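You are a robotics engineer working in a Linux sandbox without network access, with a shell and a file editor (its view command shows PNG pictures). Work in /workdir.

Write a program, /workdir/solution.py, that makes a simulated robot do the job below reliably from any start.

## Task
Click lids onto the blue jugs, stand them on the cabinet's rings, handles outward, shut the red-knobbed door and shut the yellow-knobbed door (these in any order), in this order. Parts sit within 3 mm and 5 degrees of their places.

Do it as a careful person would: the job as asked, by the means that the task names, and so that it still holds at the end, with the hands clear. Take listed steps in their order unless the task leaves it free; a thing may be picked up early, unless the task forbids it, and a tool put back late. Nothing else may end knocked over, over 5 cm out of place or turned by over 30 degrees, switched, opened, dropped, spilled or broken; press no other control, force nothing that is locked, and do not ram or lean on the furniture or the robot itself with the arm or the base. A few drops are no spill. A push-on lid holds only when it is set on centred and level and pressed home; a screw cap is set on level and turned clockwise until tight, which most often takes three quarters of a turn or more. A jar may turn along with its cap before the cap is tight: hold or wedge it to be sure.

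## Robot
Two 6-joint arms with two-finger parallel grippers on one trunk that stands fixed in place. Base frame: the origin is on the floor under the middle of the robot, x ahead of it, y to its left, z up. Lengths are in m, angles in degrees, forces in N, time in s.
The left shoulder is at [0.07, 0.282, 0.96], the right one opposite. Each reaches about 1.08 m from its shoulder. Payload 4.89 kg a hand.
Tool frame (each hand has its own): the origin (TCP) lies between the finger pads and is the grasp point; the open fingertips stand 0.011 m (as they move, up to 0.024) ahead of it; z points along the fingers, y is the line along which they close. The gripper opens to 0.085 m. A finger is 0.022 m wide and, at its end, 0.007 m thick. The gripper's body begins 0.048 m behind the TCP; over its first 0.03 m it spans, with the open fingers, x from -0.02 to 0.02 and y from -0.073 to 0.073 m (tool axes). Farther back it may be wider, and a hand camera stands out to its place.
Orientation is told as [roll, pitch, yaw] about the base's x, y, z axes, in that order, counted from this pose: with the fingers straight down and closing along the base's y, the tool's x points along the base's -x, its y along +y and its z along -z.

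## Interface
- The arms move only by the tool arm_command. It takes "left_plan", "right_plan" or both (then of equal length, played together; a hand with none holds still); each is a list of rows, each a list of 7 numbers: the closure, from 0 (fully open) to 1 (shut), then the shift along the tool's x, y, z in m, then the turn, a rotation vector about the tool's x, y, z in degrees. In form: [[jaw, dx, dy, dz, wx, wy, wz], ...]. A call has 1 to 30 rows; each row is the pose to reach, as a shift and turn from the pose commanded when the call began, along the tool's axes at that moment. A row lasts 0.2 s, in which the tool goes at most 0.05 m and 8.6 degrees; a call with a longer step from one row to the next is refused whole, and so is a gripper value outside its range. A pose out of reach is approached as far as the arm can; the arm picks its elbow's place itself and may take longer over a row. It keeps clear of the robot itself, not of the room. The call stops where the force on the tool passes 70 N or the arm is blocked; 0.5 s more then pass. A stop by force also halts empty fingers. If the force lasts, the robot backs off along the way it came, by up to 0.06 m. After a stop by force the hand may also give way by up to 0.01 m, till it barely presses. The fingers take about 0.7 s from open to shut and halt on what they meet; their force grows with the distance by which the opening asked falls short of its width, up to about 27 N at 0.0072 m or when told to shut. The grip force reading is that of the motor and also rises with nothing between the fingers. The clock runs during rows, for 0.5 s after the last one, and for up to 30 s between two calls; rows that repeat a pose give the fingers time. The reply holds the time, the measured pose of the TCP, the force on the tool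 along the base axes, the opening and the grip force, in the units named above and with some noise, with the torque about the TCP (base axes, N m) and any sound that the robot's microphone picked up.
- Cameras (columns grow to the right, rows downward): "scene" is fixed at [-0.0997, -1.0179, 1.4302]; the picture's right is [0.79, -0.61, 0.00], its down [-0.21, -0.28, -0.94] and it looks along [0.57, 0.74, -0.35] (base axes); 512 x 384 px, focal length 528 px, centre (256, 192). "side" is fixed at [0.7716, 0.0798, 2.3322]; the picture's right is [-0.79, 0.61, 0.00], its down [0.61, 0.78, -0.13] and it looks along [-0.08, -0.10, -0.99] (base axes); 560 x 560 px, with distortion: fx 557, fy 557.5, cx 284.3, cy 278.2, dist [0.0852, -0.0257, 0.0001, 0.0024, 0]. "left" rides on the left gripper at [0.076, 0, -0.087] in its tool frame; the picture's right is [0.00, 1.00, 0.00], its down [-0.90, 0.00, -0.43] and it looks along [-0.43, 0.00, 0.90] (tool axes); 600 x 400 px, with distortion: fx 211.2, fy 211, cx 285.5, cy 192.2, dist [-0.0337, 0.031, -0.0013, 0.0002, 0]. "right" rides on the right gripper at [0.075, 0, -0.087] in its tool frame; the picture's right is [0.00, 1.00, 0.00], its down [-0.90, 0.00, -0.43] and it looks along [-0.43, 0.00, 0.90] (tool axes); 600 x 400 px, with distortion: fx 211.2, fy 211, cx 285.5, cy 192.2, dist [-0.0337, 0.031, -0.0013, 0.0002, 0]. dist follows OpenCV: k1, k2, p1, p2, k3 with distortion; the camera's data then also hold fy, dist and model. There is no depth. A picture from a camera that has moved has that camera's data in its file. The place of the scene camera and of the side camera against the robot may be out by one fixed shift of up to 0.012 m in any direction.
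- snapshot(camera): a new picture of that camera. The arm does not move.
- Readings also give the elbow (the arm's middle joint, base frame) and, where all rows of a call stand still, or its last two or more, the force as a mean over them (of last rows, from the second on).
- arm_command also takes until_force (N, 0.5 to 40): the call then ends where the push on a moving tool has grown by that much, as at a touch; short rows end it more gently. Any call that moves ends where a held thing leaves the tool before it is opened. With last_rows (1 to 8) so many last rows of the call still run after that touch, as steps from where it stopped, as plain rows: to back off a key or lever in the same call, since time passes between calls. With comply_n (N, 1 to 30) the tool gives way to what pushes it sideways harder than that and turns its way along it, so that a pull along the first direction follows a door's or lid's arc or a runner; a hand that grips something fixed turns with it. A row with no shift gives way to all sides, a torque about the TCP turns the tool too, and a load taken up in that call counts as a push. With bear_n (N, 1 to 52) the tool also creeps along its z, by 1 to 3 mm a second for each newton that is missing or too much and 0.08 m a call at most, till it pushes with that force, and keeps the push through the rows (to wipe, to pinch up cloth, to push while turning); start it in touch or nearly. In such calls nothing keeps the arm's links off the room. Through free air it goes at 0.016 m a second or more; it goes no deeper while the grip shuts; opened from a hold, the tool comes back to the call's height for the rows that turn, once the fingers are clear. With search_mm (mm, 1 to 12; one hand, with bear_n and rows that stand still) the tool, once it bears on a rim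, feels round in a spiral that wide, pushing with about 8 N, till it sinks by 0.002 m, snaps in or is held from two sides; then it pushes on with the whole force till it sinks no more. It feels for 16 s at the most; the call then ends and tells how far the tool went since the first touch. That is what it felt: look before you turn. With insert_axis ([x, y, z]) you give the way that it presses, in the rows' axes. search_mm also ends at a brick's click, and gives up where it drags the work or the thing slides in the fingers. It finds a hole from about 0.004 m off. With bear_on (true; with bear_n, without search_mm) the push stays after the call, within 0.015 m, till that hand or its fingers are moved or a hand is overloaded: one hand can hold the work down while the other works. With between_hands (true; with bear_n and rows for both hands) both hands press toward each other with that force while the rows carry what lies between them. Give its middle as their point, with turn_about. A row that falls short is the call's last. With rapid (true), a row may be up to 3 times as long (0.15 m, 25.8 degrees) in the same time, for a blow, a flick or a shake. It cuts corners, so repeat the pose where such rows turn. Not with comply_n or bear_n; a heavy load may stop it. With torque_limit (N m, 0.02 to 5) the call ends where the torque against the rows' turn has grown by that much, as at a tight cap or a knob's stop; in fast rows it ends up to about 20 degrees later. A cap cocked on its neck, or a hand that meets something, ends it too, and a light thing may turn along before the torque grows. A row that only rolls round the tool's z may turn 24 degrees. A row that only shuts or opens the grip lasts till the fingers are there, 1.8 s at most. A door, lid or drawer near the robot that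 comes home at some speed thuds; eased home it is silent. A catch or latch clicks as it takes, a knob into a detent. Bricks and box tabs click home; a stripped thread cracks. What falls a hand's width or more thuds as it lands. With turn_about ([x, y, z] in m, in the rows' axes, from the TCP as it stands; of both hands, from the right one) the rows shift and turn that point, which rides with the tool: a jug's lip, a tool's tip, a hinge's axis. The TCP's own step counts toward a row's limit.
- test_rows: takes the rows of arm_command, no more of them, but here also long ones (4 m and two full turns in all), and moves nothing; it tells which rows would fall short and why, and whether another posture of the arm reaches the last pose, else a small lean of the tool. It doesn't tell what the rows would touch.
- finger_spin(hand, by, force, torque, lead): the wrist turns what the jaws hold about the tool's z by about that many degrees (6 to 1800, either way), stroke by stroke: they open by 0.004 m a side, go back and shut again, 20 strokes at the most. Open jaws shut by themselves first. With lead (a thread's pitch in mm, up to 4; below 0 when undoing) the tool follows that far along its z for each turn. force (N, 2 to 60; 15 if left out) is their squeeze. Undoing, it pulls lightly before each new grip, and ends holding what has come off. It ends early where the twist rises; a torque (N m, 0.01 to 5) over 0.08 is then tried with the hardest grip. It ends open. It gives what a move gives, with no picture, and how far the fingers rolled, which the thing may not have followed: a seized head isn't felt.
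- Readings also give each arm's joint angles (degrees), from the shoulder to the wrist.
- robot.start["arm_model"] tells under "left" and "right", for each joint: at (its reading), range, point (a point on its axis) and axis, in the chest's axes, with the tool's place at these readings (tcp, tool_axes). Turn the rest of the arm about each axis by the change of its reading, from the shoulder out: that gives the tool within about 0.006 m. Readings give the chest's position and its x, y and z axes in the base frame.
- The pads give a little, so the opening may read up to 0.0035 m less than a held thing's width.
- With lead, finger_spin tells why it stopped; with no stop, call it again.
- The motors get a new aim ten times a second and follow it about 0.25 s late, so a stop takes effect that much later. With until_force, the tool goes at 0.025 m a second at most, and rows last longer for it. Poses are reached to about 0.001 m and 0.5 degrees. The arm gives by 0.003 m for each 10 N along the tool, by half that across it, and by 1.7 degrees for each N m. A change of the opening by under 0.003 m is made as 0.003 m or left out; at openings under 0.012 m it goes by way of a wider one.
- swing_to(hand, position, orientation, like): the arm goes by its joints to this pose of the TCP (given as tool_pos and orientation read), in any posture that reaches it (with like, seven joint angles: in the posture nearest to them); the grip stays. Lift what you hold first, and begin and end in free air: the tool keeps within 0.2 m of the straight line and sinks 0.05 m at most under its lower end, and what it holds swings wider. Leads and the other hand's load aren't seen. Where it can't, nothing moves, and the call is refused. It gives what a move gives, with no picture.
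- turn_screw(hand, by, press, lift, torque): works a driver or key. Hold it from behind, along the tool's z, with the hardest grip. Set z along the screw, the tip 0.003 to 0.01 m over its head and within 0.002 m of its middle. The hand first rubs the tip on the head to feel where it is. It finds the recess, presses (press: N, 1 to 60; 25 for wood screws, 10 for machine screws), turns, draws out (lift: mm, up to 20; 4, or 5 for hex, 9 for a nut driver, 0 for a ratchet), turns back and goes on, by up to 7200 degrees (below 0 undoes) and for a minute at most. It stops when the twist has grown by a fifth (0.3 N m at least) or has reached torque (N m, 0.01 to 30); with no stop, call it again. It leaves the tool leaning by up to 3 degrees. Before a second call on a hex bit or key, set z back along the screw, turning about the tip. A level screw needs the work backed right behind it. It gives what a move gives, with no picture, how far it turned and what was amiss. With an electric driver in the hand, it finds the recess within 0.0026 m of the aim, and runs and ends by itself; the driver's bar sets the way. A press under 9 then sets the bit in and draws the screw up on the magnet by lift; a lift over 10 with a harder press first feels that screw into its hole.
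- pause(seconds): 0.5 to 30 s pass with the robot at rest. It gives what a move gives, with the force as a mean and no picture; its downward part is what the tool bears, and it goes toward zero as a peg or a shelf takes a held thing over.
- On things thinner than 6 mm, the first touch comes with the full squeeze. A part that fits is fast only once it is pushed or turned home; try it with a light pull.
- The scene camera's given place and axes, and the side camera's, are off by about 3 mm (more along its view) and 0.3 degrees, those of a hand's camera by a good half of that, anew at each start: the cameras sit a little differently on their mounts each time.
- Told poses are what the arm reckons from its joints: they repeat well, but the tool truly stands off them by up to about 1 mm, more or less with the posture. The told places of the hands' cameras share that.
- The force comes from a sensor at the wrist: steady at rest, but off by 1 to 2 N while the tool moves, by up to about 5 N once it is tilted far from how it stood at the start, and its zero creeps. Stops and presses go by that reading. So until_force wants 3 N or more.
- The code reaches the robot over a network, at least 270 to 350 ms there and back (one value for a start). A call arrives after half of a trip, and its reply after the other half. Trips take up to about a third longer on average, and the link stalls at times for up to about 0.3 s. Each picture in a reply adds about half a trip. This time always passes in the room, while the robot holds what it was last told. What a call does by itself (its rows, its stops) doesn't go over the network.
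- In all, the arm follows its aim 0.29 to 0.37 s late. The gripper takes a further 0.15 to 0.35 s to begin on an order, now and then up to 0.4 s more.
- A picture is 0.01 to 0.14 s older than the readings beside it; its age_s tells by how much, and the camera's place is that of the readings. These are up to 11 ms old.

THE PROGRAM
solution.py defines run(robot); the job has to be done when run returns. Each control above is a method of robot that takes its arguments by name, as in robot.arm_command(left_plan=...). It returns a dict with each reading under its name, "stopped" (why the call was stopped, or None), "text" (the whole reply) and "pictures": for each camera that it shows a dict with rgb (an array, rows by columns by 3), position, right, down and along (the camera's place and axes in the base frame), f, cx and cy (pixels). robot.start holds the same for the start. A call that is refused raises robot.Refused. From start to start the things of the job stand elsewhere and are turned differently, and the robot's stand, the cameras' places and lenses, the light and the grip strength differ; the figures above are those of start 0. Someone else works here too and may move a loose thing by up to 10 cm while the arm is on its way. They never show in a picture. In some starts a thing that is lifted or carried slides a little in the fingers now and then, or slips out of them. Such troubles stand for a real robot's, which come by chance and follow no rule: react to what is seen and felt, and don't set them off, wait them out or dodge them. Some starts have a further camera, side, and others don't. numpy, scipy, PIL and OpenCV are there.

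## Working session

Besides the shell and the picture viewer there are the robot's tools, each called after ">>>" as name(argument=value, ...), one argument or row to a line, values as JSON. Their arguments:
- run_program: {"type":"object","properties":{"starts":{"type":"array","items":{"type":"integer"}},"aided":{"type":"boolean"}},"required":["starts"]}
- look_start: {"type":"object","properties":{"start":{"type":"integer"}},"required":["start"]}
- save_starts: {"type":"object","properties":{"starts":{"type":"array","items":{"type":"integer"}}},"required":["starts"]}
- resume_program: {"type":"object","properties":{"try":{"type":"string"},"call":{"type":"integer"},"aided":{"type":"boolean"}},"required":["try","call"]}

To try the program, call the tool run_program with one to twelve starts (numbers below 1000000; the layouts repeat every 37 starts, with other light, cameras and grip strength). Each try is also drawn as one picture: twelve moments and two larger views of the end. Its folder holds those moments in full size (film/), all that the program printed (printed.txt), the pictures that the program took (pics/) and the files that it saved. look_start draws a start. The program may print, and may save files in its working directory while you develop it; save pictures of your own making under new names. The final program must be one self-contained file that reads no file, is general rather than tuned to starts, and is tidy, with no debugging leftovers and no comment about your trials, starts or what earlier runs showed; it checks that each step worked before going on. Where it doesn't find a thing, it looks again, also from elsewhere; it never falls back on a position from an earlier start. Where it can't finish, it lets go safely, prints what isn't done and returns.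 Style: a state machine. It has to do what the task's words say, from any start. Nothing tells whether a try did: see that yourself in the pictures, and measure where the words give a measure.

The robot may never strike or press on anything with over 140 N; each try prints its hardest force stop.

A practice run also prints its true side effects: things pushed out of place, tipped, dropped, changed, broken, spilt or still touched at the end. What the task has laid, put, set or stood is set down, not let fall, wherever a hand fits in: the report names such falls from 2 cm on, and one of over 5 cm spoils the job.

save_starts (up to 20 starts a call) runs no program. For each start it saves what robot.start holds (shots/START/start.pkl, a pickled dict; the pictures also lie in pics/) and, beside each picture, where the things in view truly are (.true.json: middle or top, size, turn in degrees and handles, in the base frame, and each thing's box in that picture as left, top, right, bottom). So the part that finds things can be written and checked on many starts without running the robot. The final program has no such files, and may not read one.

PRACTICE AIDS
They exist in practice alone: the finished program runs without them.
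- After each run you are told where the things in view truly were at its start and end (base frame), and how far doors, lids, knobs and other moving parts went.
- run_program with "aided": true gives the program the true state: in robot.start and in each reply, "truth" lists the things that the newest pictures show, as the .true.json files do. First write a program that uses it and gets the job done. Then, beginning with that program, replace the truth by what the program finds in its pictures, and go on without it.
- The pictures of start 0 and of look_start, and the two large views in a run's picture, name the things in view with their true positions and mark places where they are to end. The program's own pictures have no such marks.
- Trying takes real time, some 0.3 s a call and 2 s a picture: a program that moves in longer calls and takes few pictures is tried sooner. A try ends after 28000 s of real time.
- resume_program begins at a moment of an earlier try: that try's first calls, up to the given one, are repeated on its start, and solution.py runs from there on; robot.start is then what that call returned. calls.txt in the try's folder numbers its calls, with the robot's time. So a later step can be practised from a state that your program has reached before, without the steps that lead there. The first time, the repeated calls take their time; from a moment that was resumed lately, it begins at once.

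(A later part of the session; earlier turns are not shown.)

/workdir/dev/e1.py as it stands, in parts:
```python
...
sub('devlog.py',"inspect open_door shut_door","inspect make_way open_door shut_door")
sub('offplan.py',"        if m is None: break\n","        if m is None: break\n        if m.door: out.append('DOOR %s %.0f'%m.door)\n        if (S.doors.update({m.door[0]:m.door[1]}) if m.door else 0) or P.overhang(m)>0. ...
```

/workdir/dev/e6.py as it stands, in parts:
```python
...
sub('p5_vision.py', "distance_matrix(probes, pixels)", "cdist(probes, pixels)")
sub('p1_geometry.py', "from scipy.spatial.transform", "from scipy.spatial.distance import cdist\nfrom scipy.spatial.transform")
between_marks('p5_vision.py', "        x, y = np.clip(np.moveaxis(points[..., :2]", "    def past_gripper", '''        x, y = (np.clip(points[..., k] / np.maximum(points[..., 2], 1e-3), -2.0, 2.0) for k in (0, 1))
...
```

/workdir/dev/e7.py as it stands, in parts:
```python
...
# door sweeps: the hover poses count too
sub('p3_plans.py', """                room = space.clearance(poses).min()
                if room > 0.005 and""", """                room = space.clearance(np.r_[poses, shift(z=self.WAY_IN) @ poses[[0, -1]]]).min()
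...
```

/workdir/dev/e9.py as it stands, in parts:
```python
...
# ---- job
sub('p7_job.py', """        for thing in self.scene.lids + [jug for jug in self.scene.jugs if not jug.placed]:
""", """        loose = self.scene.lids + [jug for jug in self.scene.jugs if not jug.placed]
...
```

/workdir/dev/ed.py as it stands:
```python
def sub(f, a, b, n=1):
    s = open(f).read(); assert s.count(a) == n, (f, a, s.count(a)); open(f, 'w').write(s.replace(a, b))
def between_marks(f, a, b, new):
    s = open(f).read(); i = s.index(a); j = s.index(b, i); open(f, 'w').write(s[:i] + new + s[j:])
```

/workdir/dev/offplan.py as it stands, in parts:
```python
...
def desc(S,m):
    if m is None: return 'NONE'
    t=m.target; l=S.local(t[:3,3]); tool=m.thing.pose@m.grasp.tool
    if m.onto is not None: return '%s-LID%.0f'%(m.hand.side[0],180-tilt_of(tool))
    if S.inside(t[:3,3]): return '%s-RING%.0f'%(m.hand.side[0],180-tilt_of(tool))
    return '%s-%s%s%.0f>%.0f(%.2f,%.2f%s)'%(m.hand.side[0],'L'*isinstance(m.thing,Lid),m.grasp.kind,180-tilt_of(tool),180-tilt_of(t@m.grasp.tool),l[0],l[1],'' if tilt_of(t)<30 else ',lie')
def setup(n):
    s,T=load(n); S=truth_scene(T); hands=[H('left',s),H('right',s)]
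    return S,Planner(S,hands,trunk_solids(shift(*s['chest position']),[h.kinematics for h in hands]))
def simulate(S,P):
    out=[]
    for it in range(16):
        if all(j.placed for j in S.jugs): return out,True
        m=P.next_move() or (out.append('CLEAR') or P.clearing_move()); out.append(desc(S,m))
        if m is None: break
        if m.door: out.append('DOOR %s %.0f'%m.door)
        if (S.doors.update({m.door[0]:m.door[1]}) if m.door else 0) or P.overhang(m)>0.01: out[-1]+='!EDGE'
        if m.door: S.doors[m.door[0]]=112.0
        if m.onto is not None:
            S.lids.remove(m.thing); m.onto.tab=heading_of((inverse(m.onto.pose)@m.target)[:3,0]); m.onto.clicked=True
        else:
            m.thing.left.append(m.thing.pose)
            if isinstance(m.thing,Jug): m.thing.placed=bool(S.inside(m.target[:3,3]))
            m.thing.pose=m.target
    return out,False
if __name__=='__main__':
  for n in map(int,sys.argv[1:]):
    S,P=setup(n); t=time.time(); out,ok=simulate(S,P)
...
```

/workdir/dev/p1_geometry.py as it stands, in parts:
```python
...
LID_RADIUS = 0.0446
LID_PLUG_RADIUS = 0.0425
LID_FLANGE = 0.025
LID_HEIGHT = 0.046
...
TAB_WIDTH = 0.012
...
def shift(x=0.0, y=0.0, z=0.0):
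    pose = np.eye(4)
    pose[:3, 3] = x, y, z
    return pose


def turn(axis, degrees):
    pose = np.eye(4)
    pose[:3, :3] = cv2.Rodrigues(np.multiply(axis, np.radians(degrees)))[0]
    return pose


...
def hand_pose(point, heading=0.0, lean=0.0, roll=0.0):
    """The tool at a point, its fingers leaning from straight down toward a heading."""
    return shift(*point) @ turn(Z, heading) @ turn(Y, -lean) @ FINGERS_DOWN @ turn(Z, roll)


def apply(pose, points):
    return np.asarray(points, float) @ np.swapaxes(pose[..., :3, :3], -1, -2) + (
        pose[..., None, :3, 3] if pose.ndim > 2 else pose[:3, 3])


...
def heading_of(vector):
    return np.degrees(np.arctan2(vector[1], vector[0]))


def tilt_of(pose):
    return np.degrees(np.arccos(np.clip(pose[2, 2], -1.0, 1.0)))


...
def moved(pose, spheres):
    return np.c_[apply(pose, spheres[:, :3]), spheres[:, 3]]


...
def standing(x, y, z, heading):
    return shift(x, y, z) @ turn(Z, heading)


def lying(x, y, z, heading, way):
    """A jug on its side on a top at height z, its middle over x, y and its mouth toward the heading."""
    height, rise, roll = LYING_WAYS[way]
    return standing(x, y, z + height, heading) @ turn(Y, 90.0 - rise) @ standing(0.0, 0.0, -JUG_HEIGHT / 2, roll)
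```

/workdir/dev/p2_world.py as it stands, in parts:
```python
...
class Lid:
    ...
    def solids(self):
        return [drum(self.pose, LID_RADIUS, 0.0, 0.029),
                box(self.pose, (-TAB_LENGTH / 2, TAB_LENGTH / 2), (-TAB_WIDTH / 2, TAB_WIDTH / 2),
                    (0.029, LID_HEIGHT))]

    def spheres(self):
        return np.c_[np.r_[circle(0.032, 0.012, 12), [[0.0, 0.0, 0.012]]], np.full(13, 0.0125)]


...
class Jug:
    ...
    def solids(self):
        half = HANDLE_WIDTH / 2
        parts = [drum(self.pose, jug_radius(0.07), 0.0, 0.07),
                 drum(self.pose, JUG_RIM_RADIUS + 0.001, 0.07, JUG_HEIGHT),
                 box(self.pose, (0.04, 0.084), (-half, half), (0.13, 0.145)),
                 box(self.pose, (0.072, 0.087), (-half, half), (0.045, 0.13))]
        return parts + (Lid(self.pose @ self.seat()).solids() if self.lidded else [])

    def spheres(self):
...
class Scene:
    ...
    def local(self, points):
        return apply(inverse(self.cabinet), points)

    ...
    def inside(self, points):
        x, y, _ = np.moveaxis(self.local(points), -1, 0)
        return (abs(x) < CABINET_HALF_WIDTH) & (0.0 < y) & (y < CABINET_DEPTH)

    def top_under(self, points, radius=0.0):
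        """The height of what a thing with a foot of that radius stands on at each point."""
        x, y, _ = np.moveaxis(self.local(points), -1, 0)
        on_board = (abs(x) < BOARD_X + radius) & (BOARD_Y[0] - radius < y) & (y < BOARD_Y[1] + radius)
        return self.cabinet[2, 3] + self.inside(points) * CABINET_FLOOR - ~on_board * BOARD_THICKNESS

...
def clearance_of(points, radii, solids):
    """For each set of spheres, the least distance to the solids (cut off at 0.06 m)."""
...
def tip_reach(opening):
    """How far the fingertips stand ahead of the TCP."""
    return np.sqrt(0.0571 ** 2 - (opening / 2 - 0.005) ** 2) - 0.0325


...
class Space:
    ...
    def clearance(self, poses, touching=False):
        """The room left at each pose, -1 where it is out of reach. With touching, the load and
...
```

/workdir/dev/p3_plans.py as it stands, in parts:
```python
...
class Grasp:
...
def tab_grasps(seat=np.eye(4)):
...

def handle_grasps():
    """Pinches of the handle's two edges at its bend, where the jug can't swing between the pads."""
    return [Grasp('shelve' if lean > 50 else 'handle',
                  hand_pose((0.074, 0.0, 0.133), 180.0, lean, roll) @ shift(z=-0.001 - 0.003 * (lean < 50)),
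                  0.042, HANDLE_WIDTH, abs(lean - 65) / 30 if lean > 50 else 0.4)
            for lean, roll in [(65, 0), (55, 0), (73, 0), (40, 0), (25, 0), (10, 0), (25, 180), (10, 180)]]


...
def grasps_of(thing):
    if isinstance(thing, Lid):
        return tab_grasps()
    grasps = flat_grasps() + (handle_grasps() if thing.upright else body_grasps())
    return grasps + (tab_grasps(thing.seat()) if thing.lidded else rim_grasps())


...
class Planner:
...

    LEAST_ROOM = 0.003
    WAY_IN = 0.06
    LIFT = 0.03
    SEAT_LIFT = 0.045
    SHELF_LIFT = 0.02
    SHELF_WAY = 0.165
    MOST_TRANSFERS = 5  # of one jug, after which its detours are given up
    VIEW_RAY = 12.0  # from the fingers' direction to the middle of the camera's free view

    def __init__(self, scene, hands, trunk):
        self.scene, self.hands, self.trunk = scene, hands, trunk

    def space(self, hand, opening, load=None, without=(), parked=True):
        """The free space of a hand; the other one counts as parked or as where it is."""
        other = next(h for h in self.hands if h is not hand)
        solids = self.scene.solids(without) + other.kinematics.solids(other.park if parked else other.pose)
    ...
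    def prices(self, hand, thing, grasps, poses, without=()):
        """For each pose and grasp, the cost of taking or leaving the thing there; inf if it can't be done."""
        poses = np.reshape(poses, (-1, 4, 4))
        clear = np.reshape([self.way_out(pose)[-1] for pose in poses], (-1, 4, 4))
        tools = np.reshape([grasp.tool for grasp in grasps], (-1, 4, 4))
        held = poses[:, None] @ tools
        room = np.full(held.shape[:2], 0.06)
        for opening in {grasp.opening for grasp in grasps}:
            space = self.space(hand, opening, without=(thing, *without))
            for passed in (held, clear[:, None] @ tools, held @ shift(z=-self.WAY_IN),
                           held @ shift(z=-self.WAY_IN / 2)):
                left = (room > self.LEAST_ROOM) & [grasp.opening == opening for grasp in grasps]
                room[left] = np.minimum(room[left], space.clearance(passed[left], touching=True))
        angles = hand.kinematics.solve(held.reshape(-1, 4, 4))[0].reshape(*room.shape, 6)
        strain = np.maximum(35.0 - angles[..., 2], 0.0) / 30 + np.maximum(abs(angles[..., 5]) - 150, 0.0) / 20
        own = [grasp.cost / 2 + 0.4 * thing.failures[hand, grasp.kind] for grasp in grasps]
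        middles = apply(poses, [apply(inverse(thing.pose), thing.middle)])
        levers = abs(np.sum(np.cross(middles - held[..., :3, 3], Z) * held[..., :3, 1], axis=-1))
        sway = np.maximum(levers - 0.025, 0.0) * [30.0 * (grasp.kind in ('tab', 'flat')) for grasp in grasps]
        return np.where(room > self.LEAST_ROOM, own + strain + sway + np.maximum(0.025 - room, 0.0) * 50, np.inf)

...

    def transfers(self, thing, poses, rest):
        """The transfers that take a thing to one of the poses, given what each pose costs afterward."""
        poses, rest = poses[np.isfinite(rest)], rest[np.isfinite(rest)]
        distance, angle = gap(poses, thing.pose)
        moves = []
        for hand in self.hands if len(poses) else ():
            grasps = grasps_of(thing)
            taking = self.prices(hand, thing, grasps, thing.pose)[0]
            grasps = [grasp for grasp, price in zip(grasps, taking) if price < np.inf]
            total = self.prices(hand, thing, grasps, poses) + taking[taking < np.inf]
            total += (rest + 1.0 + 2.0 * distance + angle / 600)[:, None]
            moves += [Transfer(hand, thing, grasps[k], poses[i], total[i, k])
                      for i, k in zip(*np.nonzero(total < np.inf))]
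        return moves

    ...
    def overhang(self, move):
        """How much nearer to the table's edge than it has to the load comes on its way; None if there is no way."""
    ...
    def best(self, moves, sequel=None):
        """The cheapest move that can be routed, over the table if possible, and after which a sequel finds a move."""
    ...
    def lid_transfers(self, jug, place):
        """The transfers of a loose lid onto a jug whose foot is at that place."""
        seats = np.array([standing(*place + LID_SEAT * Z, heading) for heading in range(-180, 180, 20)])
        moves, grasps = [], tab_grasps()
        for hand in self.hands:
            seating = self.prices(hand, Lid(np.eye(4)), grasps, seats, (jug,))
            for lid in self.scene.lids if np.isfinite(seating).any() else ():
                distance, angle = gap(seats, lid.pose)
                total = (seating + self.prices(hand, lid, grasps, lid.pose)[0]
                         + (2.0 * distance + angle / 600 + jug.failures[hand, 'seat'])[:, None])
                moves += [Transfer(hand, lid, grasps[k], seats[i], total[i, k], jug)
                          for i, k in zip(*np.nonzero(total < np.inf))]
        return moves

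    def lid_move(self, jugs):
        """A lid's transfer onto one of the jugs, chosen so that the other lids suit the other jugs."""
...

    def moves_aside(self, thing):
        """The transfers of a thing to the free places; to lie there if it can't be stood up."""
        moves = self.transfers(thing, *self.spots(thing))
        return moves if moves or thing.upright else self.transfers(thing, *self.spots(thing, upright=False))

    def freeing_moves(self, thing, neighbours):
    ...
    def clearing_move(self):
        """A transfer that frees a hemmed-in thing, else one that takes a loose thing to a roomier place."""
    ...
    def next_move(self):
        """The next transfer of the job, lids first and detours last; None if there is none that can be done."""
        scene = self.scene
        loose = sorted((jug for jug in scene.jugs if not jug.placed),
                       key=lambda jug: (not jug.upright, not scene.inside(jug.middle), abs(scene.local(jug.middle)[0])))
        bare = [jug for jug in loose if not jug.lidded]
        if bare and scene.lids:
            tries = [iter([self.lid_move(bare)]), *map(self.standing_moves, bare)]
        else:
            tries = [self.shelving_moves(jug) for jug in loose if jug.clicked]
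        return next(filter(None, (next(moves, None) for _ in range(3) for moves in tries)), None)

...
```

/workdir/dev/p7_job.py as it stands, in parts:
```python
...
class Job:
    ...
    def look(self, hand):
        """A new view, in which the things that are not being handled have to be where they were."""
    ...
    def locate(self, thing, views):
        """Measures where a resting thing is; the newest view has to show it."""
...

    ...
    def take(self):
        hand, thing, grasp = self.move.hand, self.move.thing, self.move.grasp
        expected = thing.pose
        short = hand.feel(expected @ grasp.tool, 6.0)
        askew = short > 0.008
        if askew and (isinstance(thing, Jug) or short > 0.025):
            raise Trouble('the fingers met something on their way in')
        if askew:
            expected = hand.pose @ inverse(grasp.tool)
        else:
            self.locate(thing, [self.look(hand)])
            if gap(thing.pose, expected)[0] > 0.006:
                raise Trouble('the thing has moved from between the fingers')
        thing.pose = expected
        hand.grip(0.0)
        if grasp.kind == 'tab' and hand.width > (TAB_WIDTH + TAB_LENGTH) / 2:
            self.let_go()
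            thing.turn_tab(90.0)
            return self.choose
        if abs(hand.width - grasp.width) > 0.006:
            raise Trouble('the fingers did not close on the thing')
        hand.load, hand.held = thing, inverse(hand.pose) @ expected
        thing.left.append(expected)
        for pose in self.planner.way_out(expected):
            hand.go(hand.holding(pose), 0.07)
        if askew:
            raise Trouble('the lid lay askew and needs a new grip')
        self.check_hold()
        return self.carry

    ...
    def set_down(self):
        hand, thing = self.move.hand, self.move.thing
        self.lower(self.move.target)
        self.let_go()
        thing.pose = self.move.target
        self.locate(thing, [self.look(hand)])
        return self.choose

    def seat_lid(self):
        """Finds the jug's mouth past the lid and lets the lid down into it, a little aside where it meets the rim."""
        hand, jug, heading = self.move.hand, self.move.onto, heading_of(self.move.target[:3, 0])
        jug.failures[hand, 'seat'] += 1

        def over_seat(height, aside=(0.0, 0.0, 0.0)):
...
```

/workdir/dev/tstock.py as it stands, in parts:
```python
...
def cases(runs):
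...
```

```bash
cd /workdir/dev; cat > e10.py <<'E'
from ed import *
sub('p1_geometry.py', """def lying(x, y, z, heading, way):""", '''def tipped(tilt):
    """A lid on a top at the origin, with its edge toward x raised until it leans by that much."""
    pose = turn(Y, -tilt)
    corners = (-LID_PLUG_RADIUS, 0.0, 0.0), (-LID_RADIUS, 0.0, LID_FLANGE), (-TAB_WIDTH, 0.0, LID_HEIGHT)
    return shift(z=-apply(pose, corners)[:, 2].min()) @ pose


def lying(x, y, z, heading, way):''')
sub('p3_plans.py', """def handle_grasps():""", '''def edge_grasps(azimuth):
    """Pinches of a tumbled lid by a hand that comes from an azimuth: over its top and bottom, or on its wall."""
    grasps = []
    for roll in (0, 180):
        tips = hand_pose((LID_RADIUS - 0.016, 0.0, LID_FLANGE / 2), 180.0, 90.0, 90.0 + roll)
        grasps.append(Grasp('edge', turn(Z, azimuth) @ tips @ shift(z=-tip_reach(LID_FLANGE)), 0.055, LID_FLANGE, 1.0))
        for side, (lean, x, z) in itertools.product((1, -1), ((125, -0.012, 0.007), (155, -0.004, 0.011))):
            tips = hand_pose((x, side * (LID_PLUG_RADIUS - 0.002), z), 180.0, lean, roll)
            grasps.append(Grasp('wall', turn(Z, azimuth) @ tips @ shift(z=-tip_reach(0.0)), 0.03, 0.005, 2.0))
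    return grasps


def handle_grasps():''')
sub('p3_plans.py', """    if isinstance(thing, Lid):
        return tab_grasps()
""", """    if isinstance(thing, Lid):
        return tab_grasps() if tilt_of(thing.pose) < 55.0 else []
""")
sub('p3_plans.py', "space.clearance(passed[left], touching=True))", "space.clearance(passed[left], isinstance(thing, Jug)))")
sub('p3_plans.py', """    def transfers(self, thing, poses, rest):
        \"\"\"The transfers that take a thing to one of the poses, given what each pose costs afterward.\"\"\"
""", """    def transfers(self, thing, poses, rest, choice=None):
        \"\"\"The transfers that take a thing to one of the poses, given what each pose costs afterward.\"\"\"
""")
sub('p3_plans.py', """            grasps = grasps_of(thing)
            taking = self.prices(hand, thing, grasps, thing.pose)[0]
""", """            grasps = choice or grasps_of(thing)
            taking = self.prices(hand, thing, grasps, thing.pose)[0]
""")
sub('p3_plans.py', """            for lid in self.scene.lids if np.isfinite(seating).any() else ():
""", """            for lid in (lid for lid in self.scene.lids if lid.upright and np.isfinite(seating).any()):
""")
sub('p3_plans.py', """    def moves_aside(self, thing):
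        \"\"\"The transfers of a thing to the free places; to lie there if it can't be stood up.\"\"\"
        moves = self.transfers(thing, *self.spots(thing))
        return moves if moves or thing.upright else self.transfers(thing, *self.spots(thing, upright=False))
""", """    def tipping_transfers(self, lid):
        \"\"\"The transfers that leave a lid leaning so little that it settles level, or else upside down with room.\"\"\"
        spots, costs = self.spots(lid)
        poses = np.concatenate([spots @ tipped(tilt) for tilt in self.TIPPING_COSTS])
        costs = np.concatenate([costs + cost for cost in self.TIPPING_COSTS.values()])
        return [move for azimuth in range(0, 360, 30)
                for move in self.transfers(lid, poses @ turn(Z, -azimuth), costs, edge_grasps(azimuth))]

    def moves_aside(self, thing):
        \"\"\"The transfers of a thing to the free places; to lie or lean there if it can't be stood up.\"\"\"
        moves = self.transfers(thing, *self.spots(thing))
        if isinstance(thing, Lid) and not thing.upright:
            return moves + self.tipping_transfers(thing)
        return moves if moves or thing.upright else self.transfers(thing, *self.spots(thing, upright=False))
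""")
sub('p3_plans.py', """    VIEW_RAY = 12.0""", """    TIPPING_COSTS = {25: 1.0, 38: 1.3, 52: 2.0, 150: 7.0}  # of leaving a lid at a tilt
    VIEW_RAY = 12.0""")
sub('p3_plans.py', """            tries = [iter([self.lid_move(bare)]), *map(self.standing_moves, bare)]
""", """            tumbled = [lid for lid in scene.lids if not lid.upright]
            tries = [(self.best(self.moves_aside(lid)) for lid in tumbled), map(self.lid_move, [bare]),
                     *map(self.standing_moves, bare)]
""")
sub('p7_job.py', """        if askew and (isinstance(thing, Jug) or short > 0.025):""", """        if askew and (isinstance(thing, Jug) or grasp.kind != 'tab' or short > 0.025):""")
sub('p7_job.py', """        thing.pose = self.move.target
        self.locate(thing, [self.look(hand)])
        return self.choose
""", """        thing.pose = self.move.target
        if isinstance(thing, Lid):
            thing.upright = True
            thing.missed = tilt_of(thing.pose) > 1.0
        if thing.missed:
            return self.recover
        self.locate(thing, [self.look(hand)])
        return self.choose
""")
sub('offplan.py', """            m.thing.pose=m.target
""", """            m.thing.pose=m.target
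            if isinstance(m.thing,Lid) and tilt_of(m.target)<90:
                m.thing.upright=True; p=m.target[:3,3]; m.thing.pose=standing(*p[:2],S.top_under(p),heading_of(m.target[:3,1]))
""")
sub('offplan.py', "'' if tilt_of(t)<30 else ',lie')", "'' if tilt_of(t)<10 else ',t%.0f'%tilt_of(t))")
E
python e10.py; cat > q43.py <<'E'
# planner on tumbled lids: truth scenes and random ones
from offplan import *
import dlib, tstock
np.set_printoptions(precision=2,suppress=True)
def first(S,P,lid):
    out=[]; t=time.time()
    for it in range(4):
        m=P.best(P.moves_aside(lid))
        if m is None: m=P.clearing_move(); out.append('CLEAR')
        out.append(desc(S,m)+('' if m is None else ' c%.1f'%m.cost))
        if m is None: return out,False
        if m.door: out.append('DOOR %s %.0f'%m.door)
        if m.door: S.doors[m.door[0]]=m.door[1]
        if P.overhang(m)>0.01: out[-1]+='!EDGE'
        m.thing.left.append(m.thing.pose); m.thing.pose=m.target
        if m.thing is lid and tilt_of(m.target)<90: return out,True
    return out,False
if sys.argv[1]=='t':
  for run,k,g,S0,truth,new in tstock.cases(dlib.RUNS):
    S,P=setup(int(run[-2:])%37); S.doors=dict(S0.doors)
    S.jugs=[Jug(t.pose) for t in truth if t.name=='jug']; S.lids=[Lid(t.pose,not(tilt_of(t.pose)>2 or t.pose[2,3]>0.74)) for t in truth if t.name=='lid']
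    for t in new:
        lid=min(S.lids,key=lambda l:np.linalg.norm(l.middle-t.middle)); t0=time.time(); print(run[-2:],k,'t%.0f'%tilt_of(lid.pose),S.local(lid.middle),end=' '); out,ok=first(S,P,lid); print('OK' if ok else 'FAIL','%.0fs'%(time.time()-t0),*out,flush=True)
else:
  for seed in range(*map(int,sys.argv[2:])):
    rng=np.random.default_rng(seed); S,P=setup(seed%37); S.lids.pop(rng.integers(3)); tilt=rng.choice([78,78,150,180,180])
    while True:
        p=apply(S.cabinet,(rng.uniform(-0.5,0.45),rng.uniform(-0.16,0.14),0)); lid=Lid(standing(*p[:2],S.top_under(p),rng.uniform(0,360))@tipped(tilt)@turn(Z,rng.uniform(0,360)),False)
        sp=moved(lid.pose,lid.spheres())
        if not S.inside(p) and clearance_of(sp[None,:,:3],sp[:,3],[s for s in S.solids() if not s.support])[0]>0.002: break
    S.lids.append(lid); t0=time.time(); print(seed,'t%.0f'%tilt,S.local(lid.middle),end=' '); out,ok=first(S,P,lid); print('OK' if ok else 'FAIL','%.0fs'%(time.time()-t0),*out,flush=True)
E
export OMP_NUM_THREADS=1; timeout 550 python q43.py t > o1.txt 2>&1 & timeout 550 python q43.py r 0 30 1 > o2.txt 2>&1; wait; cat o1.txt o2.txt
```

```text
38 4 t1 [-0.11 -0.08  0.05] OK 1s r-Ltab1>0(-0.00,-0.08) c2.1
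38 5 t78 [-0.2  -0.13  0.04] FAIL 152s CLEAR r-Ltab0>0(0.11,-0.08) c1.1 CLEAR l-shelve65>65(-0.30,0.08) c1.6 CLEAR r-Ltab0>0(-0.11,-0.08) c1.7 CLEAR r-Ltab0>0(0.11,-0.08) c1.1
39 1 t77 [ 0.07 -0.07  0.04] FAIL 235s CLEAR r-Ltab0>0(-0.11,-0.09) c1.2 CLEAR r-handle40>40(0.37,-0.06) c1.8 CLEAR l-handle10>10(-0.30,0.08) c1.8 CLEAR l-handle40>40(-0.37,-0.06) c1.9
39 2 t14 [ 0.17 -0.06  0.04] OK 2s r-Ltab26>40(0.56,-0.12) c4.6
39 2 t77 [-0.04 -0.08  0.04] FAIL 66s CLEAR r-Ltab0>0(0.11,-0.08) c1.2 CLEAR r-handle40>40(0.37,-0.06) c1.8 CLEAR l-handle10>10(-0.30,0.08) c1.8 CLEAR l-handle40>40(-0.37,-0.06) c1.9
41 2 t114 [-0.15 -0.05  0.04] OK 2s r-Ledge24>52(0.00,-0.09,t38) c4.6
41 3 t116 [-0.14 -0.04  0.04] OK 2s r-Ledge26>52(0.11,-0.08,t38) c4.7
41 4 t12 [-0.13 -0.01  0.03] OK 1s r-Ltab40>28(0.11,-0.08) c2.7
42 1 t1 [-0.12 -0.08  0.05] OK 1s r-Ltab1>0(-0.00,-0.09) c2.1
43 5 t153 [0.29 0.02 0.02] OK 56s CLEAR r-handle10>10(0.49,-0.06) c2.1 r-Lwall36>5(0.00,-0.09,t150) c11.8 r-Ledge60>52(0.00,-0.09,t38) c4.1
44 1 t180 [-0.27  0.    0.02] OK 7s l-Lwall25>5(-0.56,0.01,t150) c11.6 l-Ledge60>52(-0.56,0.01,t38) c4.2
46 3 t20 [-0.08 -0.12  0.04] OK 2s r-Ltab20>0(-0.00,-0.09) c1.5
46 4 t5 [-0.09 -0.05  0.05] OK 1s r-Ltab5>0(0.11,-0.09) c2.4
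47 3 t49 [-0.3  -0.02  0.16] OK 5s r-Ltab34>15(-0.11,-0.09) c2.1
49 4 t79 [-0.33 -0.01  0.04] OK 12s CLEAR l-handle25>25(-0.49,0.08) c2.0 l-Ledge11>52(-0.49,-0.06,t38) c4.2
0 t180 [0.37 0.02 0.02] OK 4s r-Lwall55>87(0.37,-0.13,t38) c6.0
1 t150 [ 0.39 -0.12  0.02] OK 2s r-Ledge67>52(0.37,-0.12,t38) c4.6
2 t78 [ 0.18 -0.13  0.05] FAIL 117s CLEAR r-Ltab0>0(0.00,-0.09) c1.2 CLEAR r-Ltab0>0(-0.11,-0.09) c1.5 CLEAR r-handle40>40(0.37,-0.06) c1.8 CLEAR l-handle10>10(-0.30,0.08) c1.8
3 t78 [-0.08 -0.04  0.05] FAIL 220s CLEAR r-Ltab0>0(0.11,-0.08) c1.3 CLEAR l-shelve65>65(-0.30,0.08) c1.4 CLEAR l-handle40>40(-0.37,-0.06) c2.0 CLEAR r-Ltab0>0(0.11,-0.08) c1.1
4 t180 [0.25 0.14 0.02] FAIL 68s CLEAR r-Ltab0>0(0.11,-0.08) c1.3 CLEAR r-Ltab0>0(-0.11,-0.08) c1.1 CLEAR l-handle10>10(-0.30,0.08) c1.8 CLEAR l-handle10>10(-0.37,-0.06) c1.8
5 t180 [ 0.27 -0.01  0.02] OK 15s CLEAR r-rim15>15(0.49,-0.13) c2.4 r-Lwall55>87(0.37,-0.12,t38) c7.1
6 t150 [0.42 0.09 0.02] FAIL 109s CLEAR r-Ltab0>0(-0.11,-0.09) c1.1 CLEAR r-Ltab0>0(0.11,-0.09) c1.1 CLEAR l-handle10>10(-0.37,-0.06) c1.8 CLEAR l-handle10>10(-0.49,0.08) c1.9
```

```bash
cd /workdir/dev; ls; wc -l p[1-7]_*.py
```

```text
aided1.py
base.py
c0.txt
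c1.txt
cam.py
collect.py
common.py
cover.py
cover2.py
dev.sh
devh.sh
devlog.py
dlib.py
e1.py
e10.py
e2.py
e3.py
e4.py
e5.py
e6.py
e7.py
e8.py
e9.py
ed.py
exp1.py
exp10.py
exp11.py
exp2.py
exp3.py
exp4.py
exp5.py
exp6.py
exp7.py
exp8.py
exp9.py
hook.py
lib.py
m_scene.png
m_side.png
mk.sh
o1.txt
o2.txt
offplan.py
p1_geometry.py
p2_world.py
p3_plans.py
p4_hands.py
p5_vision.py
p6_things.py
p7_job.py
pics.py
prof
q.py
q10.py
q11.py
q12.py
q13.py
q14.py
q15.py
q16.py
q17.py
q18.py
q19.py
q2.py
q20.py
q21.py
q22.py
q23.py
q24.py
q25.py
q26.py
q27.py
q28.py
q29.py
q3.py
q30.py
q31.py
q32.py
q33.py
q34.py
q35.py
q36.py
q37.py
q38.py
q39.py
q4.py
q40.py
q41.py
q42.py
q43.py
q5.py
q6.py
q7.py
q8.py
q9.py
rlib.py
rplan.py
s0.txt
s1.txt
show.py
stock.py
summ.py
synth.py
t.png
t1.png
truth.py
tstock.py
ulib.py
upic.py
view.py
vlib.py
way.pkl
way.txt
zoom.py
   175 p1_geometry.py
   473 p2_world.py
   467 p3_plans.py
   125 p4_hands.py
   260 p5_vision.py
   380 p6_things.py
   504 p7_job.py
  2384 total
```

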